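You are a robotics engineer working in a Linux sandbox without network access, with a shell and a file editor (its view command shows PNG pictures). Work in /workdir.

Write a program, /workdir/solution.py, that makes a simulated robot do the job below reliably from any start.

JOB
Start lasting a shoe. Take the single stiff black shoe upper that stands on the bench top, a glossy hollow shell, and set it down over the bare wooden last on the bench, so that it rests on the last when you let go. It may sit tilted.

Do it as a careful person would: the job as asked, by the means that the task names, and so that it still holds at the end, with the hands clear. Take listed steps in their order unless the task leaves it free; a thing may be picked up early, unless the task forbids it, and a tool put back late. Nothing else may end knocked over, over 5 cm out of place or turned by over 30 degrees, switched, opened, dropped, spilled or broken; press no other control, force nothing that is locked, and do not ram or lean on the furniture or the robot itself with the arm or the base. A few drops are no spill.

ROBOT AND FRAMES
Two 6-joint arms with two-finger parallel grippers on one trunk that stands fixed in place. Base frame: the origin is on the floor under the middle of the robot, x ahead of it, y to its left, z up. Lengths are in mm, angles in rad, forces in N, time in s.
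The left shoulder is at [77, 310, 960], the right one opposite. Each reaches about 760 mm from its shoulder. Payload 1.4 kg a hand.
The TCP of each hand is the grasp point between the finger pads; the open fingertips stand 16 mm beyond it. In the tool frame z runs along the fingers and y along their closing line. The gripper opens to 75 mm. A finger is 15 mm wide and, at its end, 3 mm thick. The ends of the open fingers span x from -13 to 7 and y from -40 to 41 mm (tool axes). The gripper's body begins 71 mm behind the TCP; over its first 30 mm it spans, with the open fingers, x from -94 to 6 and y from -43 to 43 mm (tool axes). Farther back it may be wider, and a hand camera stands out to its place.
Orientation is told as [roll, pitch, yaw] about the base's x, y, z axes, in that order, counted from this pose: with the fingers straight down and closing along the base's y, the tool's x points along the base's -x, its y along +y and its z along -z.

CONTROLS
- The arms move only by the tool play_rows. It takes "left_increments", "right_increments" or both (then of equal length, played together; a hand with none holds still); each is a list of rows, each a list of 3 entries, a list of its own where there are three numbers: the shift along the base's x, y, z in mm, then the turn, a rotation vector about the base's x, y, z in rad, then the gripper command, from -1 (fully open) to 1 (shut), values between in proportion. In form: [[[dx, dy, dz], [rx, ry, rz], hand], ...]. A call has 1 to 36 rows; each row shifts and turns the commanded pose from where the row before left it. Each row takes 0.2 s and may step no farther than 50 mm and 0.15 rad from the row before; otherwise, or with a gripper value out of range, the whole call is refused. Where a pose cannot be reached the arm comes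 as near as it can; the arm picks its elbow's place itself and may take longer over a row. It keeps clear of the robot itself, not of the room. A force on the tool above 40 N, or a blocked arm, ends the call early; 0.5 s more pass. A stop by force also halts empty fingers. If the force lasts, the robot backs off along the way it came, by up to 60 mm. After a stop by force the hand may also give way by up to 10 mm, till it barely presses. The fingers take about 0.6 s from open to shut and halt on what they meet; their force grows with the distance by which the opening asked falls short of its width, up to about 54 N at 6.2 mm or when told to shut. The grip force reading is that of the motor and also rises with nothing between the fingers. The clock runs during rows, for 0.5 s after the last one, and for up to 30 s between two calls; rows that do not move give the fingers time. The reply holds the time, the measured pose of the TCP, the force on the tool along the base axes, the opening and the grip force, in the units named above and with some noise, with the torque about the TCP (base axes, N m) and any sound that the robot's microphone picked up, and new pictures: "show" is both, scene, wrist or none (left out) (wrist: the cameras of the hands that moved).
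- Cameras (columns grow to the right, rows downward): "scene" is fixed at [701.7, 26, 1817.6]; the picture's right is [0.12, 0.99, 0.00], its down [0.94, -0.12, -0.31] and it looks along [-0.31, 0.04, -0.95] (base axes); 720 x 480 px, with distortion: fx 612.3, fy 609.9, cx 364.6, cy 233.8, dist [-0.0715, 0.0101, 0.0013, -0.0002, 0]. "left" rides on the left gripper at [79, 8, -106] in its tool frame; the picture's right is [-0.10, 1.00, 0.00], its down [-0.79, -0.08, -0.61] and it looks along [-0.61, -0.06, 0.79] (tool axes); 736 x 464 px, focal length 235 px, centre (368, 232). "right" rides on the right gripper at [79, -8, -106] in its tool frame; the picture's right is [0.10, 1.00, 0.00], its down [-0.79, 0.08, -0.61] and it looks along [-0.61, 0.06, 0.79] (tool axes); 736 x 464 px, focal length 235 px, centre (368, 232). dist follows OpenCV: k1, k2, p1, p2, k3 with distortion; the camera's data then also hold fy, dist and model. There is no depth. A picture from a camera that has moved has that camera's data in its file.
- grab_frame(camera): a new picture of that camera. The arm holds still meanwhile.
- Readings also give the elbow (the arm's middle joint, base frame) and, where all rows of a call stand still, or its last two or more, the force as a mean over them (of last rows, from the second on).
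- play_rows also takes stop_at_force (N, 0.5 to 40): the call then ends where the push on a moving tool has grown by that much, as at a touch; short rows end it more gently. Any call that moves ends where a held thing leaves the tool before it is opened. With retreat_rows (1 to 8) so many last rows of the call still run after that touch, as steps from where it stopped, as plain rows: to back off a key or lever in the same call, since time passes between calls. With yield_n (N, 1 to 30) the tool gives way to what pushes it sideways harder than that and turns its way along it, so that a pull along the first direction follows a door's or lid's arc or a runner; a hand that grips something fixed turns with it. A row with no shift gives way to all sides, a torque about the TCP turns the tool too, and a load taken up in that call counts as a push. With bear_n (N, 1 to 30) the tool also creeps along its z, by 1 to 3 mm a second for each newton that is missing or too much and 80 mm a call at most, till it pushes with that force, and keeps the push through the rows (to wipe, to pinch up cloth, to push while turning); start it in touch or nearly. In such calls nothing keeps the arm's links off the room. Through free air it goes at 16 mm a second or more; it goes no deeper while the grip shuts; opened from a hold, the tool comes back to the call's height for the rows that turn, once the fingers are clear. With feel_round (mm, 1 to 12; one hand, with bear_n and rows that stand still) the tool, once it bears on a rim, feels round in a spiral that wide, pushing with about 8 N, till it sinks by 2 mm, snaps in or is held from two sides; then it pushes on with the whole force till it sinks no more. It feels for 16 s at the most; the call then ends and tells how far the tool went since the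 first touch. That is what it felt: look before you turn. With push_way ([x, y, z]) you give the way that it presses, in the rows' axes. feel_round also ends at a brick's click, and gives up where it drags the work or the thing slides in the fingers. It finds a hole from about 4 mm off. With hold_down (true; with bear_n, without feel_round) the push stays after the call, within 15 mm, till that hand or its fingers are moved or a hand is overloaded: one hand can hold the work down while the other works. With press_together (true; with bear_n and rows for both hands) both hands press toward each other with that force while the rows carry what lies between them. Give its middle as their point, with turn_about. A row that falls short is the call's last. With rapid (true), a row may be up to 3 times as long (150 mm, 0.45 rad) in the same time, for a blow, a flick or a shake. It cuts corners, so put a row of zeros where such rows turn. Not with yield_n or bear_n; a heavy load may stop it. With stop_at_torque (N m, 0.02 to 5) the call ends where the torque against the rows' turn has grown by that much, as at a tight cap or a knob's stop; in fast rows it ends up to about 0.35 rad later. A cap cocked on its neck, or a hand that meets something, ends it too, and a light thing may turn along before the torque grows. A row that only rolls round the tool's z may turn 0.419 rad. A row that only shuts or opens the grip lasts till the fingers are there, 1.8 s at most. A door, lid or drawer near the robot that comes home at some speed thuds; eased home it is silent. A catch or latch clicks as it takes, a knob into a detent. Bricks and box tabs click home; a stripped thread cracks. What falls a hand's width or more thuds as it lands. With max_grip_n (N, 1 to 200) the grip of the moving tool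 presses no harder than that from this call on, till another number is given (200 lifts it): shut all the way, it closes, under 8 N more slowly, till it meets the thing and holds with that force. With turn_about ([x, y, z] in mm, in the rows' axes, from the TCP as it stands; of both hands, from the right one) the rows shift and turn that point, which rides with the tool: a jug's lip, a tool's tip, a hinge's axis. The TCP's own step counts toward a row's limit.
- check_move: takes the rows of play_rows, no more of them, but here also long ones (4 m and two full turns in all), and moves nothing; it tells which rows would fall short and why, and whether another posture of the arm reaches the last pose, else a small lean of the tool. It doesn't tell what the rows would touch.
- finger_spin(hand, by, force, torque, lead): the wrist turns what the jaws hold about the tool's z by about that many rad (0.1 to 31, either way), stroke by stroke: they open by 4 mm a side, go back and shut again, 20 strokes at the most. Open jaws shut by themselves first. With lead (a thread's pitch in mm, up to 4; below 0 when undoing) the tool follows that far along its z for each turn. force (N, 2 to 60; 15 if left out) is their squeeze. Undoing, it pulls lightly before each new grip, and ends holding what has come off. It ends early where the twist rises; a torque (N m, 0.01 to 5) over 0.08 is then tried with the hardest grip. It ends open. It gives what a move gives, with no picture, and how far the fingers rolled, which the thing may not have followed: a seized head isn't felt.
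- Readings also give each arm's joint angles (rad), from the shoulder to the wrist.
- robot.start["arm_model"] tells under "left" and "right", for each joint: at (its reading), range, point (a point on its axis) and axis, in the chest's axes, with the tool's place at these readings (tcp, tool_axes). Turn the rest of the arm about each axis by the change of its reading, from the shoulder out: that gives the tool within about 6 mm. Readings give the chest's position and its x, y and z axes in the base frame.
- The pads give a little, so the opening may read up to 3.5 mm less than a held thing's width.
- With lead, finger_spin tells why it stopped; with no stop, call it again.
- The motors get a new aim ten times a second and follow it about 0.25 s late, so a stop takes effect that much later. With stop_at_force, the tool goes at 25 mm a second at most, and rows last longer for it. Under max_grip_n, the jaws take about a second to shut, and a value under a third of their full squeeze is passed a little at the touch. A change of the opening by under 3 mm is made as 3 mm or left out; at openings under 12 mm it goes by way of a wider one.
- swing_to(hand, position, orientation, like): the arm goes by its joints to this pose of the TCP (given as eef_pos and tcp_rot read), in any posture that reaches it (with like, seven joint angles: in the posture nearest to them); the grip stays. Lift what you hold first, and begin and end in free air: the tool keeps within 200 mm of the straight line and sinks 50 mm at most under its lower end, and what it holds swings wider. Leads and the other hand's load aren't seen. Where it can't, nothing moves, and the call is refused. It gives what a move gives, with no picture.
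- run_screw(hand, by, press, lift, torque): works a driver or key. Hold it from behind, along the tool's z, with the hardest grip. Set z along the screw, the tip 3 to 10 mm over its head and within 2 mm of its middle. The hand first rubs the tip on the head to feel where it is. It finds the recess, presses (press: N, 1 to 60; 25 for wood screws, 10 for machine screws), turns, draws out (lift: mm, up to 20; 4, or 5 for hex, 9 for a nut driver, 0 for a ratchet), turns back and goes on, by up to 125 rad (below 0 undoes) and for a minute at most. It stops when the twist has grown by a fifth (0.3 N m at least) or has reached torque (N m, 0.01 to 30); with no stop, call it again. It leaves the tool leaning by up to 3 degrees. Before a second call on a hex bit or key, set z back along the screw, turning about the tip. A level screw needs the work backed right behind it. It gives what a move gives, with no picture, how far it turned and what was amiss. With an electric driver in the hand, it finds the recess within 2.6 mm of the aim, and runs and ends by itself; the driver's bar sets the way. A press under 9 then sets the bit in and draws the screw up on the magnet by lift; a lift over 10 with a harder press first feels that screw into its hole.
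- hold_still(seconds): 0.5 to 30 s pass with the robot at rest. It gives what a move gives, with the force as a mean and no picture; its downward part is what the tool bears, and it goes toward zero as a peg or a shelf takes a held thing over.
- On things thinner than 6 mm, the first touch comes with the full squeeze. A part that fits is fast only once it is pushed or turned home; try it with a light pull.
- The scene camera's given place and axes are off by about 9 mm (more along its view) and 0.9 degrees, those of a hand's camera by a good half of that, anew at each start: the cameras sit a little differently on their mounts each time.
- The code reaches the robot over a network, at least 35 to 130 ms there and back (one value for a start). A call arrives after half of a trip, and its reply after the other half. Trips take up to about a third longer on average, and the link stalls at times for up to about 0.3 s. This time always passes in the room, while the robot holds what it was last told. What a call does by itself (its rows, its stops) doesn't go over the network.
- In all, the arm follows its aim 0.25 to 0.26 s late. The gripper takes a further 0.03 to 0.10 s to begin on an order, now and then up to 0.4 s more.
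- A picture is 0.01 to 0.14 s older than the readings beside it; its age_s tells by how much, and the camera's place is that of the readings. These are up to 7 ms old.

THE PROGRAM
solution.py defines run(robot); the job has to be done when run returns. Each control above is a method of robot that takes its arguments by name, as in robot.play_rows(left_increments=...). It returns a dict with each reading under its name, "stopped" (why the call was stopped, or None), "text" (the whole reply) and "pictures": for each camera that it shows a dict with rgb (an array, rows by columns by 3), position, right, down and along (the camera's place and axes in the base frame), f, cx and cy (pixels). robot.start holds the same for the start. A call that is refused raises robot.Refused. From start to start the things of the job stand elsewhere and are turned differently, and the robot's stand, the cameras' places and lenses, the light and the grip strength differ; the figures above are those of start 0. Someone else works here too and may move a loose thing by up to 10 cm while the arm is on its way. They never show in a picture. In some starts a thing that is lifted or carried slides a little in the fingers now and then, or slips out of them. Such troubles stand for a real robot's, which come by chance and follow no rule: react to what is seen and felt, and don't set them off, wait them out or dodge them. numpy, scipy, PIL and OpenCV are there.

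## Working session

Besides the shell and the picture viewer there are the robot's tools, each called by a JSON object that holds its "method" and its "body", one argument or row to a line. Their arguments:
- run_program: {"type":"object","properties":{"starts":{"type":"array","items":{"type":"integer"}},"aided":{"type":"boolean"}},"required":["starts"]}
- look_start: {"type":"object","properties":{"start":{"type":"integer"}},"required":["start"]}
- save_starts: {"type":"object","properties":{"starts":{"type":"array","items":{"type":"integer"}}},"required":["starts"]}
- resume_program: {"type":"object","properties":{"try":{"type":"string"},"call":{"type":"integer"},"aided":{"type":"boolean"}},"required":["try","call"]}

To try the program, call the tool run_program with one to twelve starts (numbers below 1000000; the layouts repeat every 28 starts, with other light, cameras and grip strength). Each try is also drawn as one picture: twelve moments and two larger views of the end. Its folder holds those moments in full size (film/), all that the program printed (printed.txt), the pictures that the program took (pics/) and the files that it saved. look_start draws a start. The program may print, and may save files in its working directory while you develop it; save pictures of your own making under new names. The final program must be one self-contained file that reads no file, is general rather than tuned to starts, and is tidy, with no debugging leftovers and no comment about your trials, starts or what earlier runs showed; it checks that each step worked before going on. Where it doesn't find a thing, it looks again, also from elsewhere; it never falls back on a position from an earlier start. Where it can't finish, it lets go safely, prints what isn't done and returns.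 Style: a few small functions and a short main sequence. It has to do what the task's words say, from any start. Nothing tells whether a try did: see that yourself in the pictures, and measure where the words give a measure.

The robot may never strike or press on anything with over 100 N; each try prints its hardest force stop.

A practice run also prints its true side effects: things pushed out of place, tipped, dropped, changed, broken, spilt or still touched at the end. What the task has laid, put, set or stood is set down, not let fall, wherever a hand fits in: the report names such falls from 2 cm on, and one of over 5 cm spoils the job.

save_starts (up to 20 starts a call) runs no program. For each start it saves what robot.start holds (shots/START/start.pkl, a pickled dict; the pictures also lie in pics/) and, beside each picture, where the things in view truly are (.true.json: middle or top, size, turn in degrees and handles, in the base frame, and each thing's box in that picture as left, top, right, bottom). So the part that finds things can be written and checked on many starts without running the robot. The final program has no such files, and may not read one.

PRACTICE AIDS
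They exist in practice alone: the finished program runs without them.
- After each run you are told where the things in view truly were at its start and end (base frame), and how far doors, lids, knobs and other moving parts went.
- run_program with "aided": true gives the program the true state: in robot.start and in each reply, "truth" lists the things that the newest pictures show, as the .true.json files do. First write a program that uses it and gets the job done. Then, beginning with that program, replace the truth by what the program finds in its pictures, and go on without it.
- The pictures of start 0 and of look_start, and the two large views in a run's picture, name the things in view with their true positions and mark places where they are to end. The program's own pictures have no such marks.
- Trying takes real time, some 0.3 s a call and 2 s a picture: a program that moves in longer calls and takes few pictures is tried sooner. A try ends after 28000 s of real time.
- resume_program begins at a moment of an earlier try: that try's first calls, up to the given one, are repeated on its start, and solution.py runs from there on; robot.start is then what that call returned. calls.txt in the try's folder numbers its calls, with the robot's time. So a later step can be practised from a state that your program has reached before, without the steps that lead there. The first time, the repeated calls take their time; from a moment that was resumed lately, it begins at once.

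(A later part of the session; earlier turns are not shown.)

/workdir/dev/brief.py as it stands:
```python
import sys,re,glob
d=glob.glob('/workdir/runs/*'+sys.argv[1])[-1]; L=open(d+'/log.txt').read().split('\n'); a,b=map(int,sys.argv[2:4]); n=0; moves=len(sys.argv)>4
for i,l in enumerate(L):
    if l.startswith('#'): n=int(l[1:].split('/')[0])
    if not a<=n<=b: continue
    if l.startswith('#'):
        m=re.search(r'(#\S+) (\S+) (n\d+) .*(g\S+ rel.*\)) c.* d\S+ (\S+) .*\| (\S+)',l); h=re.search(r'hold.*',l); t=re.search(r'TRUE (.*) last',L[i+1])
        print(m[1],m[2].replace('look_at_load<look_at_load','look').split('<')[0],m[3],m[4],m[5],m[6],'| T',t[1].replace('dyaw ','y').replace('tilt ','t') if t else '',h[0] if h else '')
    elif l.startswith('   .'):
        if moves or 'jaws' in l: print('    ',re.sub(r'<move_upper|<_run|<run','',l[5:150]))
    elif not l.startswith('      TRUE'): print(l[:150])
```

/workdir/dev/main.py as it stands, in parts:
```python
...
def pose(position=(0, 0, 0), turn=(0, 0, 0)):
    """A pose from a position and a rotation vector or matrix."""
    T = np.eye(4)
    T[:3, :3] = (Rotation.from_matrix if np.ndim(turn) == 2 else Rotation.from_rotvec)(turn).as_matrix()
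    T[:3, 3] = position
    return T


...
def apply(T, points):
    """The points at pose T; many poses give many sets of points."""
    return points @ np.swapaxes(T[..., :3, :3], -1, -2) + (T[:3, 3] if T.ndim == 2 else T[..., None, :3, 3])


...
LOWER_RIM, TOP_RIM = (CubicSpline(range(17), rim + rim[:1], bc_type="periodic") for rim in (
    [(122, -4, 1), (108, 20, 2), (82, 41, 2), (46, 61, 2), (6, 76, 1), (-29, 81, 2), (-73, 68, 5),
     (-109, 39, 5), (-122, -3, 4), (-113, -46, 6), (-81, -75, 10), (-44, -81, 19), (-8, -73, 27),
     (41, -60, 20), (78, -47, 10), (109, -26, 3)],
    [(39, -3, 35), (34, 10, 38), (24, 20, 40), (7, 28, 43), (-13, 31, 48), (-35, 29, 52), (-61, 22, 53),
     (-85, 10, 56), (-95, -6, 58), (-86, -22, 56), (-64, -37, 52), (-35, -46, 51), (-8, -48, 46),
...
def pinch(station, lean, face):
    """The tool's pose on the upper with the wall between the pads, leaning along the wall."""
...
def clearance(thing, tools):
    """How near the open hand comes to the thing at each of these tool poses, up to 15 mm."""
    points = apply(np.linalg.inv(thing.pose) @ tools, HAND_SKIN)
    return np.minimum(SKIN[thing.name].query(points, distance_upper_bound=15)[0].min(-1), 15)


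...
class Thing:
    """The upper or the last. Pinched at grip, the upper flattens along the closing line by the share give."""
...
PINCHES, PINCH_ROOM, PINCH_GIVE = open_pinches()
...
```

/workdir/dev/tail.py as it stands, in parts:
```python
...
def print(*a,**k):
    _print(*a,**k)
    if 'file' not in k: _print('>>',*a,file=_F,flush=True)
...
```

```bash
cd /workdir/dev && sed -n 330,660p main.py
```

```text
# ---------------------------------------------------------------- pictures

def camera_pose(picture):
    return pose(picture["position"], np.c_[picture["right"], picture["down"], picture["along"]])


def sample(image, pixels, order=0):
    return map_coordinates(image, [pixels[..., 1], pixels[..., 0]], order=order, mode="nearest")


class View:
    """A picture with its camera. The camera rides on pivot, which is off by error."""

    def __init__(self, name, picture, pivot, mount, error, arms, wood):
        self.name, self.spread = name, np.repeat((5, 0.009) if name == "scene" else (6, 0.035), 3)
        self.focal = np.array([picture["f"], picture.get("fy", picture["f"])])
        self.centre = np.array([picture["cx"], picture["cy"]])
        self.rgb = picture["rgb"]
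        if "dist" in picture:
            lens = np.r_[np.c_[np.diag(self.focal), self.centre], [[0, 0, 1]]]
            self.rgb = cv2.undistort(self.rgb, lens, np.array(picture["dist"], float))
        self.pivot, self.mount, self.error, self.camera = pivot, mount, error, nudge(pivot, error) @ mount
        self.blind = np.zeros(self.rgb.shape[:2], np.uint8)
        for part in (part for arm in arms for part in arm.parts()):
            pixels, depth = self.project(part)
            if depth.min() > 15:
                cv2.fillConvexPoly(self.blind, cv2.convexHull(pixels.astype(np.int32)), 1)
        self.blind = cv2.dilate(self.blind, np.ones((15, 15)))
        self.read_colours(wood)

    def corrected(self, error):
        view = copy(self)
        view.error, view.camera = error, nudge(self.pivot, error) @ self.mount
        return view

    def project(self, points):
        local = (points - self.camera[:3, 3]) @ self.camera[:3, :3]
        return local[..., :2] / np.maximum(local[..., 2:], 10) * self.focal + self.centre, local[..., 2]

    def sees(self, pixels):
        inside = (pixels > 3).all(-1) & (pixels < np.array(self.blind.shape[::-1]) - 4).all(-1)
        return inside & (sample(self.blind, pixels) == 0)

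    def read_colours(self, wood):
        """Maps of what looks like the upper, the last and bare bench, judged against the bench's colour, wood."""
        logs = np.log(cv2.GaussianBlur(self.rgb.astype(np.float32), (0, 0), 0.8) + 8)
        if wood is None:
            pixels = self.project(box(range(430, 640, 7), range(-400, 400, 7), (BENCH,)))[0]
            bench = logs[tuple(pixels[self.sees(pixels)].astype(int).T[::-1])]
            if len(bench) < 20:
                raise Setback("the bench is out of view")
            wood = np.median(bench[bench[:, 0] > np.percentile(bench[:, 0], 85) - 0.6], 0)
        self.wood = wood
        red, green, blue = np.moveaxis(logs - wood, -1, 0)
        yellow = green - 0.62 * red - 0.38 * blue
        self.cue = {
            "upper": np.clip(1.15 - 1.15 * np.exp(red), 0, 1) * np.clip(0.25 + (blue - red) / 0.55, 0, 1),
            "last": np.clip(yellow / 0.05, 0, 1) * np.clip((red + 0.9) / 0.4, 0, 1) * np.clip((red - blue + 0.25) / 0.15, 0, 1)}
        bare = (np.abs(cv2.blur(yellow, (5, 5))) < 0.025) & (np.abs(red - blue) < 0.18) & (red > -0.7)
        self.bare = cv2.medianBlur(bare.astype(np.uint8), 9)

    def draw(self, thing):
        """The thing's depth picture: infinite beside it."""
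        pixels, depth = self.project(thing.surface())
        corners = np.dstack([8 * pixels, depth])
        beside = np.roll(corners, -1, 1)
        quads = np.stack([corners[:-1], beside[:-1], beside[1:], corners[1:]], 2).reshape(-1, 4, 3)
        quads = quads[quads[..., 2].min(1) > 10]
        outlines, depth = np.round(quads[..., :2]).astype(np.int32), quads[..., 2].mean(1)
        image = np.full(self.blind.shape, np.inf, np.float32)
        for k in np.argsort(-depth):
            cv2.fillConvexPoly(image, outlines[k], float(depth[k]), 8, 3)
        return image

    def outline(self, thing, depths):
        """The pieces of the thing's outline in sight: middle in space and in the picture, outward normal, length."""
        name, points = thing.name, thing.surface()
        pixels, depth = self.project(points)
        beside = np.roll(pixels, -1, 1)
        a, b = beside[1:] - pixels[:-1], pixels[1:] - beside[:-1]
        facing = np.sign(a[..., 0] * b[..., 1] - a[..., 1] * b[..., 0])
        ring, rib = np.diff(np.pad(facing, ((1, 1), (0, 0))), axis=0) != 0, facing != np.roll(facing, 1, 1)
        ends = np.r_[points[ring], points[:-1][rib]], np.r_[np.roll(points, -1, 1)[ring], points[1:][rib]]
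        middle, run = (ends[0] + ends[1]) / 2, self.project(ends[1])[0] - self.project(ends[0])[0]
        pixels, depth = self.project(middle)
        length = np.linalg.norm(run, axis=1) + 1e-9
        normal = run[:, ::-1] * (1, -1) / length[:, None]
        covered = [np.isfinite(sample(depths[name], pixels + s * normal)).astype(int) for s in (-2, 2)]
        normal *= (covered[0] - covered[1])[:, None]
        keep = normal.any(1) & (length > 0.5) & (depth > 18) & self.sees(pixels)
        for other in set(depths) - {name}:
            for s in (-3, 3):
                keep &= sample(depths[other], pixels + s * normal) > depth
        return middle[keep], pixels[keep], normal[keep], length[keep]

    def edges(self, cue, pixels, normal, reach):
        """How far along each normal the cue falls off, and how clearly."""
        half = max(2, reach // 5)
        steps = np.arange(-reach - half, reach + half + 1)
        line, along = pixels[:, None] + steps[:, None] * normal[:, None], (normal[:, ::-1] * (1, -1))[:, None]
        profile = np.mean([sample(cue, line + s * along, 1) for s in (-1.5, 0, 1.5)], 0)
        drop = sum(np.roll(profile, s, 1) - np.roll(profile, -s, 1) for s in range(1, half + 1))[:, half:-half] / half
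        steps = steps[half:-half]
        best = np.clip(np.argmax(drop * np.exp(-0.7 * (steps / reach) ** 2), 1), 1, len(steps) - 2)
        before, peak, after = (drop[np.arange(len(best)), best + s] for s in (-1, 0, 1))
        return steps[best] + np.clip((after - before) / np.maximum(4 * peak - 2 * before - 2 * after, 1e-3), -0.5, 0.5), peak

    def slope(self, points, normal):
        """Pixels moved along the normals for each mm that the points move."""
        local = (points - self.camera[:3, 3]) @ self.camera[:3, :3]
        scaled = normal * self.focal / local[:, 2:]
        return np.c_[scaled, -(scaled * local[:, :2]).sum(1) / local[:, 2]] @ self.camera[:3, :3].T

    def match(self, thing, reach):
        """Slide the thing's silhouette over the picture: the best score, and the thing moved on the bench to match."""
        mask = np.isfinite(self.draw(thing))[::2, ::2].astype(np.float32)
        band = cv2.dilate(mask, np.ones((9, 9))) - mask
        if mask.sum() < 30:
            return 0.0, thing
        x, y, w, h = cv2.boundingRect((mask + band).astype(np.uint8))
        score, r = 0, reach // 2
        for part, image in ((mask, self.cue[thing.name] - 0.5), (band, 0.5 - np.maximum(*self.cue.values()))):
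            image = np.pad(np.where(self.blind, 0, image)[::2, ::2], r).astype(np.float32)
            score = score + cv2.matchTemplate(image[y:y + h + 2 * r, x:x + w + 2 * r], part[y:y + h, x:x + w] / part.sum(), cv2.TM_CCORR)
        _, best, _, at = cv2.minMaxLoc(score)
        middle = thing.pose[:3, 3] + (0, 0, 30)
        pixel = self.project(middle)[0] + 2 * (np.array(at) - r)
        ray = self.camera[:3, :3] @ np.r_[(pixel - self.centre) / self.focal, 1]
        shift = self.camera[:3, 3] + ray * (middle[2] - self.camera[2, 3]) / min(ray[2], -0.05) - middle
        return best, replace(thing, pose=pose(shift * (1, 1, 0)) @ thing.pose)


# How far a thing may be off: its shift, turn and give.
STANDING = np.array([15, 15, 0.7, 0.006, 0.006, 0.15, 0.1])
LOOSE = np.array([12, 12, 12, 0.1, 0.1, 0.1, 0.1])

# How far edges are sought in each pass of a fit, in pixels.
NEAR = 10, 7, 5, 4, 4
FARTHER = 20, 20, 14, *NEAR
FAR = 30, 30, 30, 20, 20, 14, 14, 10, 10, 7, *NEAR


def variance(*spreads):
    return np.diag(np.concatenate(spreads) ** 2)


def true_mount(view, opening):
    """Where a hand's camera sits on its tool, told by the outline of the fingers before the pale wall."""
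    grey = np.log(cv2.GaussianBlur(view.rgb.mean(2), (0, 0), 0.8) + 8)
    dark = np.clip((np.percentile(grey, 80) - grey) / 0.9, 0, 1)
    sides = np.array([(1, 1, 1), (1, -1, 1)])[:, None, None]
    points, ahead = (apply(view.pivot, (sides * (FINGER[:-1] + t[:, None, None] * np.diff(FINGER, axis=0) + (0, opening / 2, 0))
                                        ).reshape(-1, 3)) for t in np.linspace(0.15, 0.85, 5) + [[0], [0.01]])
    error, side = np.zeros(6), np.repeat((1, -1), len(points) // 2)[:, None]
    for reach in (16, 16, 10, 6, 4):
        pixels = view.project(points)[0]
        run = view.project(ahead)[0] - pixels
        normal = side * run[:, ::-1] * (1, -1) / np.linalg.norm(run, axis=1, keepdims=True)
        off, clear = view.edges(dark, pixels, normal, reach)
        slope, weight = view.slope(points, normal), np.clip(clear / 0.3, 0, 1) ** 2 / (1 + (off / (0.3 * reach)) ** 2)
        error = error - np.r_[np.linalg.solve(slope.T * weight @ slope + 0.3 * np.eye(3), slope.T * weight @ off + 0.3 * error[:3]), 0, 0, 0]
        view = view.corrected(error)
    return np.linalg.inv(view.pivot) @ view.camera


@dataclass
class Fit:
    """The things and the cameras' errors that explain some views."""

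    things: list
    errors: np.ndarray
    doubt: np.ndarray     # their covariance
    matched: np.ndarray   # mm of outline, by thing and view
    in_sight: np.ndarray

    def share(self, n):
        """How much of a thing's outline matches in its worst view; short stretches count for little."""
        return ((self.matched[n] + 100) / (self.in_sight[n] + 100)).min()

    def or_better(self, other, n, gain):
        return other if other.share(n) > self.share(n) and other.matched[n].sum() > self.matched[n].sum() + gain else self


def fit(views, things, doubt, reaches):
    """Fit the things, and the cameras' errors, to the edges in the views; doubt is their covariance beforehand."""
    guesses, split = things, 7 * len(things)
    prior = np.linalg.inv(doubt)
    total, support = np.zeros(len(prior)), np.zeros((2, len(things), len(views)))
    errors = first = np.array([view.error for view in views])
    for reach in reaches:
        matrix, vector = prior, -prior @ total
        for v, view in enumerate(views):
            view = view.corrected(errors[v])
            depths = {thing.name: view.draw(thing) for thing in things}
            for n, thing in enumerate(things):
                points, pixels, normal, length = view.outline(thing, depths)
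                per_mm = view.focal[0] / view.project(points)[1]
                grain = np.maximum(0.8 * per_mm, 1)  # pixels to a step of the search: close edges are sought farther
                off, clear = view.edges(view.cue[thing.name], pixels, normal * grain[:, None], reach)
                slope, noise = view.slope(points, normal / grain[:, None]), np.hypot(1, per_mm) / grain
                weight = np.clip(clear / 0.3, 0, 1) ** 2 * length / grain / 20 / noise**2 / (1 + (off / (0.3 * reach)) ** 2)
                rows = np.zeros((len(points), len(prior)))
                rows[:, 7 * n:7 * n + 7] = np.c_[slope, np.cross(points - thing.pose[:3, 3], slope),
                                                 (slope * thing.flattening(points)).sum(1) / (1 - thing.give)]
                rows[:, split + 6 * v:split + 6 * v + 6] = -np.c_[slope, np.cross(points - view.pivot[:3, 3], slope)]
                matrix, vector = matrix + rows.T @ (rows * weight[:, None]), vector + rows.T @ (weight * off)
                support[:, n, v] = (length / per_mm)[(np.abs(off) < 1.8 * noise) & (clear > 0.15)].sum(), (length / per_mm).sum()
        total += np.linalg.solve(matrix, vector)
        things = [replace(thing, pose=nudge(thing.pose, step[:6]), give=np.clip(thing.give + step[6], 0, 0.6))
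                  for thing, step in zip(guesses, total[:split].reshape(-1, 7))]
        errors = first + total[split:].reshape(-1, 6)
    return Fit(things, errors, np.linalg.inv(matrix), *support)


def search(views, name, spread=STANDING):
    """Seek a thing anywhere on the bench, in one view after the other; None if it is in none."""
    for view in views:
        xs, pitch = ((520,), 180) if view.name == "scene" else (range(400, 700, 70), 70)
        reach = 2 * int(0.36 * pitch * view.focal[0] / (view.camera[2, 3] - BENCH))
        guesses = level(*box(xs, range(-450, 451, pitch), np.arange(24) * np.pi / 12).T)
        tried, best = [], (0, None)
        for _, thing in sorted((view.match(Thing(name, T), reach) for T in guesses), key=lambda match: -match[0]):
            if len(tried) < 6 and all(size(between(thing.pose, T)) > 60 for T in tried):
                tried.append(thing.pose)
                found = fit([view], [thing], variance(spread, view.spread), NEAR)
                matched, in_sight = found.matched.sum(), found.in_sight.sum()
                score = view.corrected(found.errors[0]).match(found.things[0], 2)[0] + matched / (in_sight + 100)
                on_bench = (np.abs(found.things[0].pose[:2, 3] - (550, 0)) < (250, 600)).all()
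                if on_bench and matched > max(250, 0.68 * in_sight) and score > best[0]:
                    best = score, found.things[0]
        if best[1]:
            return best[1]


def leanings(T):
    """The ways in which the upper may lie on the last or lean against it, over the place and heading of T."""
    for pitch, roll in product((0.22, -0.15), (0, 0.65, -0.4)):
        turn = Rotation.from_euler("xyz", (roll, pitch, 0)).as_matrix()
        yield Thing("upper", below(T) @ pose((50 * pitch, -25 * roll, 24 + 70 * pitch + 9 * abs(roll)), turn))


# ---------------------------------------------------------------- what is known

class Cell:
    """The arms, the cameras and what they have shown of the bench."""

    def __init__(self, robot):
        self.robot, self.arms = robot, {name: Arm(robot, name) for name in SIDE}
        self.told = {"scene": np.eye(4)} | {name: np.linalg.inv(arm.read()) @ camera_pose(robot.start["pictures"][name])
                                            for name, arm in self.arms.items()}
        self.mounts = dict(self.told)  # each camera's pose on its pivot, as told and as found
        self.errors = {"scene": np.zeros(6)} | {name: arm.error for name, arm in self.arms.items()}
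        self.wood = {}  # the bench's colour in each camera, as seen at the latest survey
        self.upper = self.last = None
        self.pivots = self.doubt = None  # at the latest fit: the cameras' pivots, the covariance of the last and the errors
        self.misses = 0  # surveys that have failed in a row
        self.trim = 0.0  # mm by which the seat is moved across the last, away from where the upper has slid off
        self.tried = np.zeros(2 * len(PINCHES))  # how often each arm has used each pinch: a second try goes another way

    def view(self, name):
        picture = self.robot.grab_frame(camera=name)["pictures"][name]
        pivot = camera_pose(picture) @ np.linalg.inv(self.told[name])
        view = View(name, picture, pivot, self.mounts[name], self.errors[name].copy(), self.arms.values(), self.wood.get(name))
        self.wood[name] = view.wood
        return view

    def views(self):
        return [self.view(name) for name in self.errors]

    def calibrate(self):
        for name, arm in self.arms.items():
            arm.swing(arm.UPRIGHT)
            self.mounts[name] = true_mount(self.view(name), arm.opening())

    def follow(self, views, guesses, reaches=FARTHER):
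        """Fit the upper from the first guess that matches well, and the last, which is sought anew if it has been moved."""
        drift = [view.spread * min(0.02 + size(between(pivot, view.pivot)) / 300, 0.6) for view, pivot in zip(views, self.pivots)]
        doubt, best = self.doubt + variance(0.03 * STANDING, *drift), None

        def fitted(upper, last=None):
            spread = variance(STANDING if upper.grip is None and stands(upper.pose) else LOOSE)
            rest = block_diag(variance(STANDING), doubt[7:, 7:]) if last else doubt
            return fit(views, [upper, last or self.last], block_diag(spread, rest), reaches)

        for upper in guesses:
            best = best.or_better(fitted(upper), 0, 40) if best else fitted(upper)
            if best.share(0) > 0.8:
                break
        if best and best.share(1) < 0.8:
            best = best.or_better(fitted(best.things[0], self.last), 1, 150)
        if best and best.share(1) < 0.55:
            best = best.or_better(fitted(best.things[0], search(views, "last") or self.last), 1, 150)
        if not best or best.share(0) < 0.6 or best.matched[0].sum() < 300:
            raise Setback("the upper was not found")
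        if best.share(1) < 0.4 and best.in_sight[1].max() > 300:
            raise Setback("the last was not found")
        (self.upper, self.last), self.doubt, self.pivots = best.things, best.doubt[7:, 7:], [view.pivot for view in views]
        for name, error in zip(self.errors, best.errors):
            self.errors[name][:] = error

    def gap(self, points):
        """How far these points are from the last, seen from above."""
        x, y, _ = np.moveaxis(apply(np.linalg.inv(self.last.pose), points), -1, 0)
        return np.hypot(np.maximum(np.abs(x) - 80, 0), y) - 45

    def at_rest(self, T):
        """The loose upper at about this pose: flat on the bench unless the last can bear it."""
        return Thing("upper", below(T) if stands(T) or self.gap(apply(T, RIM)).min() > 10 else T)

    def whereabouts(self, views):
        """Guesses at the loose upper: where it was just seen, wherever it shows standing or tilted, then on the last."""
        if self.upper:
            yield self.at_rest(self.upper.pose)
        for found in filter(None, (search(views, "upper", spread) for spread in (STANDING, LOOSE))):
            yield found
            yield from (self.at_rest(thing.pose) for thing in leanings(found.pose))
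        yield from leanings(self.last.pose)

    def survey(self):
        """Find both things and the free strip of the bench, with the arms out of the way; after a miss, from elsewhere."""
        afresh, aside = self.misses or not self.last, (0, 0.25, -0.25)[self.misses % 3]
        self.misses += 1
        for arm in self.arms.values():
            arm.swing(arm.REST + (aside, 0, 0, 0, 0, 0))
        for error in self.errors.values() if afresh else ():
            error[:] = 0
        self.wood.clear()
        views = self.views()
        if afresh:
```

```bash
cd /workdir/dev && sed -n 660,1000p main.py; cat tail.py
```

```text
        if afresh:
            self.pivots, self.doubt = [view.pivot for view in views], variance(STANDING, *(view.spread for view in views))
            self.last = search(views, "last") or self.last
        if not self.last:
            raise Setback("the last was not found")
        self.follow(views, self.whereabouts(views), FAR if afresh else FARTHER)
        self.map_bench(views[0].corrected(self.errors["scene"]))
        self.misses = 0

    def map_bench(self, view):
        """Mark where the bench is free, and the near and far edge of the free strip."""
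        covered = np.isfinite(view.draw(self.upper)) | np.isfinite(view.draw(self.last))
        self.overview, self.free = view, view.bare | cv2.dilate(covered.astype(np.uint8), np.ones((21, 21)))
        xs = np.arange(250, 900, 5)
        pixels = view.project(box(xs, range(-330, 331, 5), (BENCH,)).reshape(len(xs), -1, 3))[0]
        seen = view.sees(pixels)
        taken = xs[(sample(self.free, pixels) & seen).sum(1) <= 0.85 * seen.sum(1)]
        middle = (self.upper.pose[0, 3] + self.last.pose[0, 3]) / 2
        self.near, self.far = taken[taken < middle].max(initial=xs[0]), taken[taken > middle].min(initial=xs[-1])

    def headroom(self, points, over_last=True):
        """How far each set of points is above the height that is safe over the last and the back row."""
        safe = BACK_ROW - 4 * np.maximum(self.far - 10 - points[..., 0], 0)
        if over_last:
            safe = np.maximum(safe, 98 - 3 * np.maximum(self.gap(points) - 35, 0))
        return (points[..., 2] - BENCH - np.maximum(safe, 0)).min(-1)


# ---------------------------------------------------------------- planning

def ease(cell, T):
    """For one or many poses of the upper, by arm and pinch: the least margin, of joints or room, in taking it there."""
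    tools, single = T[..., None, :, :] @ PINCHES, T.ndim == 2
    hands = apply(tools, HAND)
    free = (cell.headroom(hands, not single) > -15) & (hands[..., 2].min(-1) > BENCH + 5) & (np.abs(hands[..., 1]).max(-1) < 620)
    gap = np.where(free, np.minimum(PINCH_ROOM, room(cell.last, tools) if single else 15), 0)
    over = raised(below(T), np.maximum(-cell.headroom(apply(below(T), np.r_[RIM, 0.6 * RIM])), LOW))
    steps = (tools, 0), (tools @ STAND_OFF, 0.03), (over[..., None, :, :] @ PINCHES, 0), (tools @ LOOK_OFF, 0.3)
    return np.concatenate([np.min([(gap - 4) / 25] + [arm.solve(step)[1] + spare for step, spare in steps], 0)
                           for arm in cell.arms.values()], -1)


def marked_down(margins, flaw):
    """Margins that count for less the greater the flaw, yet stay enough."""
    return np.minimum(margins, ENOUGH + (np.minimum(margins, 0.35) - ENOUGH) / (1 + flaw))


def free_spots(cell):
    """Poses at which the upper may stand on the bench."""
    x, y, yaw = np.meshgrid(cell.near + np.array([100, 130, 160]), range(-400, 401, 40), np.arange(24) * np.pi / 12)
    spots = level(x.ravel(), y.ravel(), yaw.ravel())
    pixels = cell.overview.project(apply(spots, np.r_[RIM * (1, 1.1, 0), RIM * (0.6, 0.6, 0)]))[0]
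    free = (sample(cell.free, pixels) & cell.overview.sees(pixels)).all(-1)
    return spots[free & (cell.headroom(apply(spots, np.r_[RIM, 0.6 * RIM])) > -30)]


def route(cell, arm, load, start, goal):
    """The upper's way from over start to over goal, level and as low as is safe, and its least joint margin."""
    t = np.linspace(0, 1, 25)
    short = (heading(goal) - heading(start) + np.pi) % (2 * np.pi) - np.pi
    turn, bow, timing = box((short, short - np.copysign(2 * np.pi, short)), (0, -35, 35), (1, 0.45, 2.2)).T[..., None]
    x, y = start[:2, 3, None] + t * (goal - start)[:2, 3, None]
    x = x + bow * np.sin(np.pi * t)
    ways = level(x, y, heading(start) + turn * t**timing)
    lift = np.maximum(-cell.headroom(apply(ways, np.r_[RIM, 0.6 * RIM, apply(load, HAND)])), LOW)
    ways = raised(ways, (lift[:, None] - 14 * np.abs(t[:, None] - t) / t[1]).max(-1))
    margins = arm.solve(ways @ load)[1].min(-1)
    best = np.argmax(np.minimum(margins, 0.2) - 0.01 * np.abs(turn[:, 0]) - 0.001 * (ways[..., 2, 3] - BENCH).mean(-1)
                     - 0.005 * np.maximum(cell.near + 80 - x, 0).max(-1))
    return ways[best], margins[best]


def plan(cell):
    """The next move: the arm, its pinch, and the spot on the bench, or None for the last."""
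    upper, seat = cell.upper.pose, cell.last.pose @ SEAT
    spots = np.reshape([spot for spot in free_spots(cell) if size(between(upper, spot)) > 50], (-1, 4, 4))
    here, elsewhere = marked_down(ease(cell, upper), 0.3 * cell.tried), ease(cell, spots)
    there = marked_down(ease(cell, seat), 0.3 * cell.tried + 200 * np.tile(PINCH_GIVE, 2) ** 2)
    options = [(margin, 0, k, None) for k, margin in enumerate(np.minimum(here, there)) if margin > ENOUGH]
    for moves in (1, 2, 3):
        onward = np.minimum(elsewhere, np.minimum(elsewhere, there).max(1, initial=-1)[:, None])
        there, margins = onward.max(0, initial=-1), np.minimum(here, onward)
        options += [(margins[n, k], 0.11 * moves + abs(spots[n, 1, 3]) / 10000, k, spots[n])
                    for n, k in np.argwhere(margins > ENOUGH)]

    def worth(margin, cost, *_):
        return min(margin, 0.28) + 0.02 * margin - cost

    best, move = -np.inf, None
    for margin, cost, k, spot in sorted(options, key=lambda option: -worth(*option))[:300]:
        if worth(margin, cost) <= best:
            break
        arm, load = list(cell.arms.values())[k // len(PINCHES)], PINCHES[k % len(PINCHES)]
        on_the_way = route(cell, arm, load, upper, seat if spot is None else spot)[1]
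        if on_the_way > 0.02 and worth(min(margin, on_the_way + 0.05), cost) > best:
            best, move = worth(min(margin, on_the_way + 0.05), cost), (arm, load, spot)
    if not move:
        raise Setback("no pinch is within reach")
    cell.tried += [arm is move[0] and size(between(load, move[1])) < 30 for arm in cell.arms.values() for load in PINCHES]
    return move


# ---------------------------------------------------------------- handling

def goal_of(cell, arm, spot):
    """The spot, or the seat: that a little away from the pinched side, for a slide that way leaves the wall in the jaws."""
    side = np.sign(arm.load[1, 3])
    return cell.last.pose @ pose((0, cell.trim - 1.8 * side, 0), (0, 0, 0.01 * side)) @ SEAT if spot is None else spot


def trim_seat(cell):
    """Move the seat a little against the way in which the upper has left it."""
    drift = apply(np.linalg.inv(cell.last.pose) @ cell.upper.pose, MIDDLE) - apply(SEAT, MIDDLE)
    cell.trim = np.clip(cell.trim - 1.2 * np.sign(drift[1]), -2.4, 2.4)


def look_at_load(cell, arm):
    """Find the held upper, which may have slid in the fingers, and the last anew."""
    if not arm.holds():
        raise Setback("the upper is not between the fingers")
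    grip = pose(cell.upper.grip[:3, 3], arm.load[:3, :3])
    slides = [pose((0, 0, -depth), (0, turn, 0)) for depth, turn in ((0, 0), (0, 0.3), (0, -0.3), (20, 0), (0, 0.6), (0, -0.6))]
    cell.follow(cell.views(), [Thing("upper", arm.tool() @ slide @ np.linalg.inv(arm.load), grip, give)
                               for slide in slides for give in (cell.upper.give, 0.3)])
    arm.load = np.linalg.inv(cell.upper.pose) @ arm.tool()


def look_at_loose(cell, reaches=FARTHER):
    cell.follow(cell.views(), [cell.at_rest(cell.upper.pose), *leanings(cell.last.pose)], reaches)


def shut(cell, arm, load):
    arm.jaws(1)
    arm.load, cell.upper = load, replace(cell.upper, grip=load, give=0.05)


def lift(cell, arm, load):
    shut(cell, arm, load)
    arm.move([raised(arm.tool(), LOW)], 8)
    look_at_load(cell, arm)


def pick(cell, arm, load):
    """Come up to the upper, looking on the way, pinch its wall and lift it."""
    arm.jaws(JAWS_APART)
    arm.swing(arm.solve(raised(cell.upper.pose @ load @ LOOK_OFF, 50))[0])
    arm.load = load
    for back, reaches in ((LOOK_OFF, FAR), (STAND_OFF, FARTHER)):
        arm.move([cell.upper.pose @ load @ back])
        look_at_loose(cell, reaches)
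    arm.creep(cell.upper.pose @ load @ STAND_OFF)
    for _ in range(2):
        arm.creep(cell.upper.pose @ load)
        look_at_loose(cell)
        if np.linalg.norm(between(arm.tool(), cell.upper.pose @ load)[:3]) < 7:
            return lift(cell, arm, load)
    raise Setback("the fingers do not get round the wall")


def carry(cell, arm, spot):
    """Take the upper over its goal, leg by leg; a new way is chosen if the last or the upper has shifted."""
    for _ in range(4):
        last, load = cell.last.pose, arm.load
        way, margin = route(cell, arm, load, cell.upper.pose, goal_of(cell, arm, spot))
        if margin < -0.07 or arm.solve(goal_of(cell, arm, spot) @ load)[1] < 0:
            break
        for leg in np.array_split(way, 1 + size(between(way[0], way[-1])) // 200):
            arm.move(leg @ load, 18)
            look_at_load(cell, arm)
            if max(size(between(last, cell.last.pose)), size(between(load, arm.load))) > 20:
                break
        else:
            return
    raise Setback("the goal is out of reach with this pinch")


def set_down(cell, arm, spot):
    """Lower the upper until it sits at its goal; if it comes down askew, lift it a little and lower it again."""
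    last = cell.last.pose

    def goal(above):
        if size(between(last, cell.last.pose)) > 30 or spot is not None and cell.gap(apply(spot, RIM)).min() < 45:
            raise Setback("the last is not where it was")
        return raised(goal_of(cell, arm, spot), above)

    for above in (35, 10)[spot is not None:]:
        arm.creep(goal(above) @ arm.load)
        look_at_load(cell, arm)
    for again in range(3):
        for above in (10, 8, 3, 0):
            arm.move([goal(above + 0.8 * again) @ arm.load], 4)
        look_at_load(cell, arm)
        miss = between(np.eye(4), np.linalg.inv(goal(0)) @ cell.upper.pose)
        if (np.abs(miss) < (1 + 0.3 * again) * SET_WITHIN).all():
            return
    if size(miss) > 25:
        raise Setback("the upper does not come down where it should")


def stays(cell, arm):
    """Open the jaws by degrees and watch the upper: False as soon as it begins to slide off the last."""
    for grip in (0.85, 0.7, 0.55, JAWS_APART):
        arm.jaws(grip)
        look_at_loose(cell)
        T = np.linalg.inv(cell.last.pose) @ cell.upper.pose
        x, y, _ = apply(T, HEEL) - apply(SEAT, HEEL)
        if size(between(SEAT, T)) > 22 or y - x / 2 > 6.5:  # back and to the left, the rim would soon drop off the last's heel
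            return False
    return True


def settle(cell, arm, first_load):
    """Set the upper on the last; if it does not stay and its wall is still in the jaws, lift it and set it anew."""
    for _ in range(4):
        set_down(cell, arm, None)
        if stays(cell, arm):
            return
        load = pose((np.linalg.inv(cell.upper.pose) @ arm.tool())[:3, 3], arm.load[:3, :3])
        if (np.linalg.inv(first_load) @ load)[2, 3] < -7:
            return
        trim_seat(cell)
        lift(cell, arm, load)
    raise Setback("the upper does not stay on the last")


def caught(cell, arm):
    """Look how the upper lies: may its wall still be between the open fingers?"""
    with suppress(Setback):
        look_at_loose(cell)
    gap = apply(np.linalg.inv(cell.upper.pose) @ arm.tool(), box((-7, 7), (-12, 0, 12), range(-12, 17, 7)))
    return SKIN["upper"].query(gap)[0].min() < 8


def let_go(cell, arm):
    """Open the jaws, slide them off the wall the way it lies, and shut them to tell that the upper has stayed behind."""
    arm.jaws(JAWS_APART)
    for beyond in (25, 30, 36):
        if not caught(cell, arm):
            break
        tip, stations = apply(arm.tool(), np.array([0, 0, 16])), np.arange(160) / 10
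        station = stations[np.argmin(np.linalg.norm(apply(cell.upper.pose, TOP_RIM(stations)) - tip, axis=1))]
        arm.creep(pose(apply(cell.upper.pose @ pinch(station, 0, 1), np.array([0, 0, -beyond])) - tip) @ arm.tool())
    shut(cell, arm, arm.load)
    if arm.holds():
        raise Setback("the upper has come along with the hand")
    arm.move([raised(arm.tool(), 70)])
    arm.load, arm.grip = None, -1.0


def put_back(cell, arm):
    """Stand the held upper on a near spot that is free and within reach, or else right below."""
    here = arm.tool() @ np.linalg.inv(arm.load)
    spots = sorted((spot for spot in free_spots(cell) if arm.solve(spot @ arm.load)[1] > ENOUGH),
                   key=lambda spot: size(between(here, spot)))[:40]
    routes = [route(cell, arm, arm.load, here, spot) for spot in spots]
    with suppress(Setback):
        if routes:
            arm.move(max(routes, key=lambda option: round(min(option[1], 0), 2))[0] @ arm.load, 18)
        look_at_load(cell, arm)
    under = below(arm.tool() @ np.linalg.inv(arm.load))
    cell.upper = Thing("upper", goal_of(cell, arm, None) if cell.gap(apply(under, RIM / 2)).min() < 35 else under)
    with suppress(Setback):
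        arm.creep(cell.upper.pose @ arm.load)


def clear_hands(cell):
    """After a setback: put down what is held and take the hand away."""
    for arm in cell.arms.values():
        if arm.holds():
            put_back(cell, arm)
        if arm.load is not None:
            let_go(cell, arm)


def seating(cell):
    """Whether the upper rests over the last, and whether it does so squarely and clear of the bench."""
    T = np.linalg.inv(cell.last.pose) @ cell.upper.pose
    x, y, z = apply(T, MIDDLE)
    over = np.hypot(x, y) < 50 and z > 35 and abs(heading(T)) < 0.6
    return over, over and abs(x) < 32 and abs(y) < 16 and z > 58 and apply(T, RIM)[:, 2].min() > 4


def move_upper(cell, arm, load, spot):
    pick(cell, arm, load)
    carry(cell, arm, spot)
    if spot is None:
        settle(cell, arm, load)
    else:
        set_down(cell, arm, spot)
    let_go(cell, arm)


def run(robot):
    cell, over = Cell(robot), False
    cell.calibrate()
    for rounds_left in reversed(range(ROUNDS)):
        try:
            clear_hands(cell)
            cell.survey()
            over, square = seating(cell)
            if square:
                print("The upper rests on the last.")
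                return
            if rounds_left <= 3 * over:
                break
            if over:
                trim_seat(cell)
            move_upper(cell, *plan(cell))
        except (Setback, robot.Refused) as setback:
            print("Setback:", setback)
    print("Not done: the upper", "lies askew over the last." if over else "was not seen resting on the last.")


# ======== practice logging
import sys, pickle, traceback, time, os
_N=[0]; _TRUTH={}; _LOG=[]; _CELL=[]; _FITS=[]; _KEEP=[False]
def _fmt(T):
    e=np.degrees(Rotation.from_matrix(T[:3,:3]).as_euler('xyz'))
    return '(%.0f %.0f %.0f|%.0f %.0f %.0f)'%(*T[:3,3],*e)
def _overlay(view,things):
    im=(255*(view.rgb/255.)**0.7).astype(np.uint8)
    depths={t.name:view.draw(t) for t in things}
    for t in things:
        for p in view.outline(t,depths)[1]: cv2.circle(im,tuple(int(v) for v in np.round(p)),1,(255,0,0) if t.name=='upper' else (0,255,0),-1)
    c,_=cv2.findContours(view.blind,cv2.RETR_LIST,cv2.CHAIN_APPROX_NONE); cv2.drawContours(im,c,-1,(0,128,255),1)
    out=np.zeros((480,736,3),np.uint8); h,w=min(480,im.shape[0]),min(736,im.shape[1]); out[:h,:w]=im[:h,:w]
    return out
_fit=fit
def fit(views,things,*a):
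    r=_fit(views,things,*a)
    if len(things)==2: _FITS.append((things,r))
    return r
def _true():
    if len(_TRUTH)<2: return None
    T=level(*_TRUTH['L']['centre'][:2],np.radians(_TRUTH['L']['yaw'])); c=apply(np.linalg.inv(T),np.array(_TRUTH['U']['centre'],float))
    return np.round(c).astype(int).tolist(),round((_TRUTH['U']['yaw']-_TRUTH['L']['yaw']+180)%360-180),_TRUTH['U']['tilt']
_follow=Cell.follow
def _logged(self,views,guesses,*a):
    _FITS.clear(); t=time.process_time(); why=None
    try: _follow(self,views,guesses,*a)
    except Setback as e: why=e
    _N[0]+=1; who=[n for n in (fr.name for fr in traceback.extract_stack()[-2::-1]) if not n.startswith('look_at')][0]
    if _FITS:
        things,r=max(_FITS,key=lambda f:1e6*(f[1].things[0] is self.upper)+f[1].matched[0].sum()); U,L=r.things
        rel=np.linalg.inv(L.pose)@U.pose; c=apply(np.linalg.inv(L.pose),(lambda p:p+U.give*U.flattening(p))(apply(U.pose,np.array([0,0,29.]))))
        s='#%d/%d %s n%d %.0fs U%s g%.2f rel%s c%s d%.0f/%.0f '%(_N[0],_CALLS[0],who,len(_FITS),time.process_time()-t,_fmt(U.pose),U.give,_fmt(rel),np.round(c).astype(int).tolist(),*(size(between(a.pose,b.pose)) for a,b in zip(_FITS[0][0],r.things)))
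        s+=' | '.join('%.2f '%r.share(n)+' '.join('%s%d/%d'%(v.name[0],a,b) for v,a,b in zip(views,r.matched[n],r.in_sight[n])) for n in (0,1))
        for v,e in zip(views,r.errors):
            arm=self.arms.get(v.name)
            if arm and U.grip is not None and arm.grip==1 and _CELL: s+=' hold'+_fmt(np.linalg.inv(_CELL[1])@np.linalg.inv(U.pose)@nudge(v.pivot,e))
        if _true(): s+='\n      TRUE c%s dyaw %.0f tilt %s'%_true()+' last %s %s'%(_TRUTH['L']['centre'],_TRUTH['L']['yaw'])
        print(s+(' ! %s'%why if why else ''),file=_F,flush=True)
        cv2.imwrite('o%02d.jpg'%_N[0],np.hstack([_overlay(v.corrected(e),r.things) for v,e in zip(views,r.errors)])[...,::-1])
        _LOG.append(dict(n=_N[0],who=who,before=[vars(t) for t in things],after=[vars(t) for t in r.things],errs=r.errors,truth=dict(_TRUTH),matched=r.matched,in_sight=r.in_sight,ok=not why,tries=len(_FITS),
            views=[dict(name=v.name,png=cv2.imencode('.jpg',v.rgb,[1,96])[1],focal=v.focal,centre=v.centre,pivot=v.pivot,mount=v.mount,blind=np.packbits(v.blind),shape=v.blind.shape,error=v.error,wood=v.wood) for v in views] if _KEEP[0] or why or len(_FITS)>2 else None))
    if why: raise why
Cell.follow=_logged
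_plan=plan
def plan(cell):
    _save(cell); m=_plan(cell)
    if m: _CELL[:]=cell,m[1]
    print('PLAN',m and '%s %s %s near/far %s %s'%(m[0].name,np.argmin(np.abs(PINCHES-m[1]).sum((1,2))),None if m[2] is None else _fmt(m[2]),cell.near,cell.far),file=_F,flush=True)
    return m
_CALLS=[0]; _MOVES=[]
def _save(cell):
    d=dict(cell={k:v for k,v in vars(cell).items() if k not in('robot','arms','upper','last','overview')},upper=vars(cell.upper),last=vars(cell.last),overview=vars(cell.overview) if hasattr(cell,'overview') else None,
      arms={n:{k:({a:b for a,b in v.items() if a!='pictures'} if k=='reading' else v) for k,v in vars(a).items() if k!='robot'} for n,a in cell.arms.items()},load=_CELL[1] if _CELL else None)
    if d['overview']: d['overview']={k:v for k,v in d['overview'].items() if k not in('cue','rgb')}
    if _KEEP[0]: pickle.dump(d,open('state%d.pkl'%_CALLS[0],'wb'))
def _restore(robot,path):
    d=pickle.load(open(path,'rb')); cell=Cell.__new__(Cell); vars(cell).update(d['cell'],robot=robot,upper=Thing(**d['upper']),last=Thing(**d['last']),arms={})
    cell.overview=View.__new__(View); vars(cell.overview).update(d['overview'] or {})
    for n,v in d['arms'].items():
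        a=cell.arms[n]=Arm.__new__(Arm); vars(a).update(v,robot=robot); cell.errors[n]=a.error
    _CELL[:]=cell,d['load']
    return cell
_look=look_at_load
def look_at_load(cell,*a,**k):
    r=_look(cell,*a,**k); _save(cell); return r
_print=print
def print(*a,**k):
    _print(*a,**k)
    if 'file' not in k: _print('>>',*a,file=_F,flush=True)
class _Spy:
    def __init__(s,r): s.r=r; s.start=r.start; s.Refused=r.Refused
    def __getattr__(s,n):
        def f(**k):
            out=getattr(s.r,n)(**k); _CALLS[0]+=1
            t=out.get('truth'); t=t.get('things',[]) if isinstance(t,dict) else t
            for x in t or []:
                if 'stiffened' in x['name']: _TRUTH['U']=x
                if 'flat last' in x['name']: _TRUTH['L']=x
            if n=='play_rows':
                _MOVES.append((k,{a:b for a,b in out.items() if a not in('pictures','truth')}))
                h='left' if 'left_increments' in k else 'right'
                who=[fr.name for fr in traceback.extract_stack()[-5:-2]]
                print('   .',_CALLS[0],out['time_s'],'<'.join(who[::-1]),h[0],len(k[h+'_increments']),out[h+'_eef_pos'],'F',out[h+'_force'],'w',out[h+'_grip_width'],out[h+'_grasp_force'],out['stopped'] or '',*[l for l in out['text'].split('\n') if 'ound' in l or 'short' in l or 'reach' in l],file=_F)
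            return out
        return f
_run=run
def run(robot):
    global _F
    _F=open('log.txt','w')
    try: _run(_Spy(robot))
    except Exception: _print(traceback.format_exc().strip().split('\n')[-1]); traceback.print_exc(file=_F)
    pickle.dump(_LOG,open('fits.pkl','wb')); pickle.dump(({a:b for a,b in robot.start.items() if a not in('pictures','truth')},_MOVES),open('moves.pkl','wb')); _F.close()
```

```bash
cd /workdir/dev && python3 brief.py 035_start85997 13 44 | cut -c1-220
```

```text
#13/78 survey n1 g0.00 rel(188 219 -2|0 0 90) 0.85 0.98 | T  
PLAN right 19 None near/far 435 735
     79 89.9 jaws<pick r 3 [237.0, -250.7, 1106.6] F [0.5, -0.2, 0.8] w 24.0 0.0 
#14/84 pick n1 g0.00 rel(187 218 -2|0 0 91) 0.98 1.00 | T  
#15/88 pick n1 g0.00 rel(187 218 -2|0 0 91) 0.99 1.00 | T  
#16/96 pick n1 g0.00 rel(187 219 -2|0 0 91) 1.00 1.00 | T  
     97 107.1 jaws<shut<lift r 3 [610.4, -33.9, 842.8] F [-2.0, -1.2, 1.1] w 1.9 10.7 
#17/101 lift n1 g0.04 rel(194 224 25|-1 -2 88) 0.98 1.00 | T  hold(0 1 -3|-2 1 -4)
#18/105 carry n1 g0.02 rel(134 148 88|1 5 31) 0.95 0.96 | T  hold(0 2 -5|-3 -5 -3)
#19/109 carry n1 g0.01 rel(69 67 87|1 10 6) 0.95 0.91 | T  hold(1 2 -8|-3 -13 -3)
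#20/113 carry n1 g0.01 rel(12 6 99|0 1 -1) 0.94 0.96 | T  hold(-0 2 -8|-3 -13 -4)
#21/120 set_down n1 g0.00 rel(13 7 81|7 15 1) 0.95 0.89 | T  hold(-0 2 -8|-3 -13 -4)
#22/125 set_down n2 g0.00 rel(16 7 55|7 15 1) 0.95 0.71 | T  hold(0 2 -9|-3 -13 -4)
#23/132 set_down n2 g0.01 rel(13 9 44|7 16 1) 0.95 0.63 | T  hold(0 2 -9|-2 -13 -4)
     133 141.9 jaws<stays<settle r 3 [552.8, -349.6, 895.0] F [2.6, -0.2, 0.7] w 5.8 0.0 
#24/136 stays n2 g0.00 rel(13 9 44|-1 16 1) 0.96 0.64 | T  
     137 143.9 jaws<stays<settle r 3 [552.8, -349.6, 894.9] F [1.1, -0.6, 0.6] w 11.7 0.0 
#25/140 stays n2 g0.00 rel(13 9 41|-10 16 1) 0.98 0.74 | T  
     141 146.0 jaws<shut<lift r 3 [553.0, -348.6, 894.5] F [1.0, -0.1, -0.6] w 1.8 19.7 
#26/145 lift n1 g0.02 rel(19 24 90|7 13 3) 0.98 0.94 | T  hold(0 3 10|-2 -10 -4)
#27/150 set_down n1 g0.02 rel(14 9 82|7 15 2) 1.00 0.85 | T  hold(1 3 10|-2 -10 -3)
#28/155 set_down n1 g0.02 rel(15 6 54|6 16 -0) 0.99 0.88 | T  hold(0 3 10|-2 -10 -4)
#29/162 set_down n2 g0.02 rel(15 6 47|6 15 1) 1.00 0.80 | T  hold(-0 3 10|-2 -11 -4)
     163 162.4 jaws<stays<settle r 3 [561.4, -362.1, 883.9] F [0.5, -0.7, 2.1] w 5.8 0.0 
#30/166 stays n2 g0.00 rel(15 6 44|10 16 1) 0.99 0.71 | T  
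     167 164.1 jaws<stays<settle r 3 [561.4, -362.1, 883.7] F [-2.1, -1.9, 0.7] w 11.7 0.1 
#31/170 stays n2 g0.00 rel(15 6 43|10 16 1) 0.99 0.76 | T  
     171 165.8 jaws<stays<settle r 3 [561.4, -362.0, 883.7] F [-2.2, -1.3, 0.0] w 16.6 0.0 
#32/174 stays n1 g0.00 rel(15 6 43|11 17 1) 1.00 0.80 | T  
     175 167.5 jaws<stays<settle r 3 [561.4, -362.0, 883.6] F [-2.6, 0.4, 1.2] w 24.6 0.6 
#33/178 stays n1 g0.00 rel(18 11 40|-14 18 2) 0.92 0.86 | T  
     179 170.7 jaws<shut<lift r 3 [561.4, -361.9, 883.5] F [-3.0, -1.0, 1.6] w 1.9 19.8 
#34/183 lift n1 g0.02 rel(24 18 85|7 14 4) 0.99 0.89 | T  hold(8 3 26|-2 -8 -3)
#35/188 set_down n1 g0.01 rel(15 7 79|7 15 1) 0.99 0.91 | T  hold(8 3 26|-2 -7 -3)
#36/193 set_down n1 g0.01 rel(15 5 55|7 15 1) 0.99 0.80 | T  hold(8 3 25|-1 -7 -3)
#37/200 set_down n2 g0.02 rel(15 5 46|6 15 0) 1.00 0.70 | T  hold(7 3 26|-2 -8 -3)
     201 186.3 jaws<stays<settle r 3 [559.2, -378.0, 874.6] F [-1.2, -0.4, 0.8] w 5.8 0.0 
#38/204 stays n2 g0.00 rel(15 4 44|8 16 1) 0.98 0.76 | T  
     205 188.0 jaws<stays<settle r 3 [559.2, -378.0, 874.6] F [-1.0, -0.2, 1.2] w 11.7 0.1 
#39/208 stays n2 g0.00 rel(15 4 44|8 16 1) 0.98 0.66 | T  
     209 189.8 jaws<stays<settle r 3 [559.2, -377.9, 874.5] F [-1.1, -1.0, 1.2] w 16.6 0.0 
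#40/212 stays n2 g0.00 rel(15 4 43|8 16 1) 1.00 0.64 | T  
     213 191.6 jaws<stays<settle r 3 [559.2, -377.9, 874.4] F [0.0, -0.8, 1.1] w 24.6 0.2 
#41/216 stays n2 g0.00 rel(15 4 43|8 16 1) 0.99 0.74 | T  
     217 193.4 jaws<let_go r 3 [559.1, -377.9, 874.3] F [-1.2, 0.5, 0.3] w 24.6 0.1 
#42/220 caught n2 g0.00 rel(15 4 43|8 16 1) 1.00 0.61 | T  
#43/228 caught n2 g0.00 rel(26 21 57|-21 19 4) 0.91 0.88 | T  
#44/236 caught n7 g0.00 rel(46 68 79|-23 18 11) 0.23 0.84 | T  
     237 213.2 jaws<shut<let_go r 3 [532.4, -278.4, 947.7] F [-0.7, -1.1, -0.5] w 4.6 18.6 
>> Setback: the upper has come along with the hand
```

```bash
cd /workdir && ls runs | tail -30; cat dev/exp_rep.py; cat dev/brief.py
```

```text
033_start70010
033_start70011
033_start70012
033_start70014
033_start70016
033_start70018
034_start226
034_start229
034_start231
034_start234
034_start236
034_start240
034_start252
034_start257
034_start259
034_start264
034_start268
034_start285
035_start84028
035_start84225
035_start84422
035_start84621
035_start84819
035_start85018
035_start85216
035_start85414
035_start85611
035_start85808
035_start85997
035_start86190
def settle(cell, arm, first_load):
    good=0
    for _ in range(8):
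        set_down(cell, arm, None)
        ok=stays(cell, arm); good+=ok
        print('REP',ok,file=_F,flush=True)
        load = pose((np.linalg.inv(cell.upper.pose) @ arm.tool())[:3, 3], arm.load[:3, :3])
        if (np.linalg.inv(first_load) @ load)[2, 3] < -7 or ok and good>=5:
            return
        if ok: cell.trim=0.0
        else: trim_seat(cell)
        lift(cell, arm, load)
    raise Setback("the upper does not stay on the last")
import sys,re,glob
d=glob.glob('/workdir/runs/*'+sys.argv[1])[-1]; L=open(d+'/log.txt').read().split('\n'); a,b=map(int,sys.argv[2:4]); n=0; moves=len(sys.argv)>4
for i,l in enumerate(L):
    if l.startswith('#'): n=int(l[1:].split('/')[0])
    if not a<=n<=b: continue
    if l.startswith('#'):
        m=re.search(r'(#\S+) (\S+) (n\d+) .*(g\S+ rel.*\)) c.* d\S+ (\S+) .*\| (\S+)',l); h=re.search(r'hold.*',l); t=re.search(r'TRUE (.*) last',L[i+1])
        print(m[1],m[2].replace('look_at_load<look_at_load','look').split('<')[0],m[3],m[4],m[5],m[6],'| T',t[1].replace('dyaw ','y').replace('tilt ','t') if t else '',h[0] if h else '')
    elif l.startswith('   .'):
        if moves or 'jaws' in l: print('    ',re.sub(r'<move_upper|<_run|<run','',l[5:150]))
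    elif not l.startswith('      TRUE'): print(l[:150])
```

```bash
cd /workdir/dev && cat > deep.py <<'EOF'
from main import *
U=Thing('upper',np.eye(4))
print(len(PINCHES))
def path(tool,beyond=25):
    tip, stations = apply(tool, np.array([0, 0, 16])), np.arange(160) / 10
    station = stations[np.argmin(np.linalg.norm(TOP_RIM(stations) - tip, axis=1))]
    d=apply(pinch(station, 0, 1), np.array([0, 0, -beyond])) - tip
    return station,np.array([pose(d*s)@tool for s in np.linspace(0,1,9)]),np.linalg.inv(tool)[:3,:3]@d
for k in (19,):
  for h in [(0,2,-9,-2,-13,-4),(0,0,0,0,0,0),(0,3,10,-2,-10,-4),(8,3,26,-2,-8,-3),(0,0,26,0,0,0)]:
    tool=PINCHES[k]@pose(h[:3],Rotation.from_euler('xyz',h[3:],degrees=True).as_matrix())
    s,P,d=path(tool)
    print(k,h,s,np.round(d),np.round(clearance(U,P),1),np.round(clearance(U,np.array([tool@pose((0,0,-b)) for b in range(0,60,7)])),1))
EOF
python3 deep.py; python3 brief.py 035_start85997 41 44 m | cut -c1-200
```

```text
70
19 (0, 2, -9, -2, -13, -4) 10.6 [-11.  -2. -29.] [ 7.9  9.8 10.5 11.  12.  13.9 15.  15.  15. ] [ 7.9 10.  10.8 13.2 15.  15.  15.  15.  15. ]
19 (0, 0, 0, 0, 0, 0) 10.5 [ -6.   0. -40.] [ 8.8 10.8 11.7 12.  12.3 13.6 15.  15.  15. ] [ 8.8 11.  12.  12.5 14.4 15.  15.  15.  15. ]
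19 (0, 3, 10, -2, -10, -4) 10.7 [-17.  -2. -47.] [ 3.2  4.2  7.   9.9 10.7 11.3 13.5 15.  15. ] [ 3.2  3.7  6.2  8.3  9.8 11.  13.9 15.  15. ]
19 (8, 3, 26, -2, -8, -3) 10.5 [-20.  -2. -64.] [ 1.2  1.8  2.9  5.7  8.7 11.1 12.2 15.  15. ] [ 1.2  0.8  0.7  2.1  3.5  5.   7.   9.3 11.1]
19 (0, 0, 26, 0, 0, 0) 10.7 [-11.   1. -65.] [ 2.1  3.3  6.6 10.2 11.1 11.7 12.8 15.  15. ] [ 2.1  3.   4.6  8.8  9.4 11.7 12.2 12.7 15. ]
#41/216 stays n2 g0.00 rel(15 4 43|8 16 1) 0.99 0.74 | T  
     217 193.4 jaws<let_go r 3 [559.1, -377.9, 874.3] F [-1.2, 0.5, 0.3] w 24.6 0.1 
#42/220 caught n2 g0.00 rel(15 4 43|8 16 1) 1.00 0.61 | T  
     221 195.9 move<creep<let_go r 7 [558.8, -369.5, 881.3] F [-0.4, -1.3, -2.2] w 24.8 0.5 
     222 197.3 move<creep<let_go r 4 [558.1, -360.0, 891.7] F [-4.3, -2.1, -2.4] w 24.8 0.3 
     223 198.7 move<creep<let_go r 4 [557.5, -350.3, 902.2] F [1.5, 1.1, -1.6] w 24.8 0.3 
     224 200.2 move<creep<let_go r 5 [556.5, -341.9, 910.4] F [-4.1, -0.8, -1.9] w 24.8 0.4 
     225 201.6 move<creep<let_go r 4 [554.7, -333.7, 916.8] F [-4.5, -2.1, -2.2] w 24.8 0.7 
#43/228 caught n2 g0.00 rel(26 21 57|-21 19 4) 0.91 0.88 | T  
     229 203.7 move<creep<let_go r 5 [551.2, -322.1, 924.2] F [-0.3, -1.0, -2.3] w 24.8 0.3 
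     230 205.1 move<creep<let_go r 4 [546.4, -311.5, 930.6] F [5.9, 1.1, 0.6] w 24.8 0.1 
     231 206.5 move<creep<let_go r 4 [540.8, -299.9, 931.6] F [-0.3, -1.3, -1.2] w 24.8 0.1 
     232 207.8 move<creep<let_go r 4 [537.3, -288.6, 940.1] F [-1.4, -1.2, -2.4] w 24.8 0.1 
     233 209.2 move<creep<let_go r 4 [531.1, -278.0, 942.2] F [-0.7, 0.1, -2.4] w 24.8 0.5 
#44/236 caught n7 g0.00 rel(46 68 79|-23 18 11) 0.23 0.84 | T  
     237 213.2 jaws<shut<let_go r 3 [532.4, -278.4, 947.7] F [-0.7, -1.1, -0.5] w 4.6 18.6 
>> Setback: the upper has come along with the hand
     238 220.0 move<put_back<clear_hands r 30 [575.0, -142.7, 860.0] F [-7.9, -6.2, 2.7] w 5.0 18.9 
```

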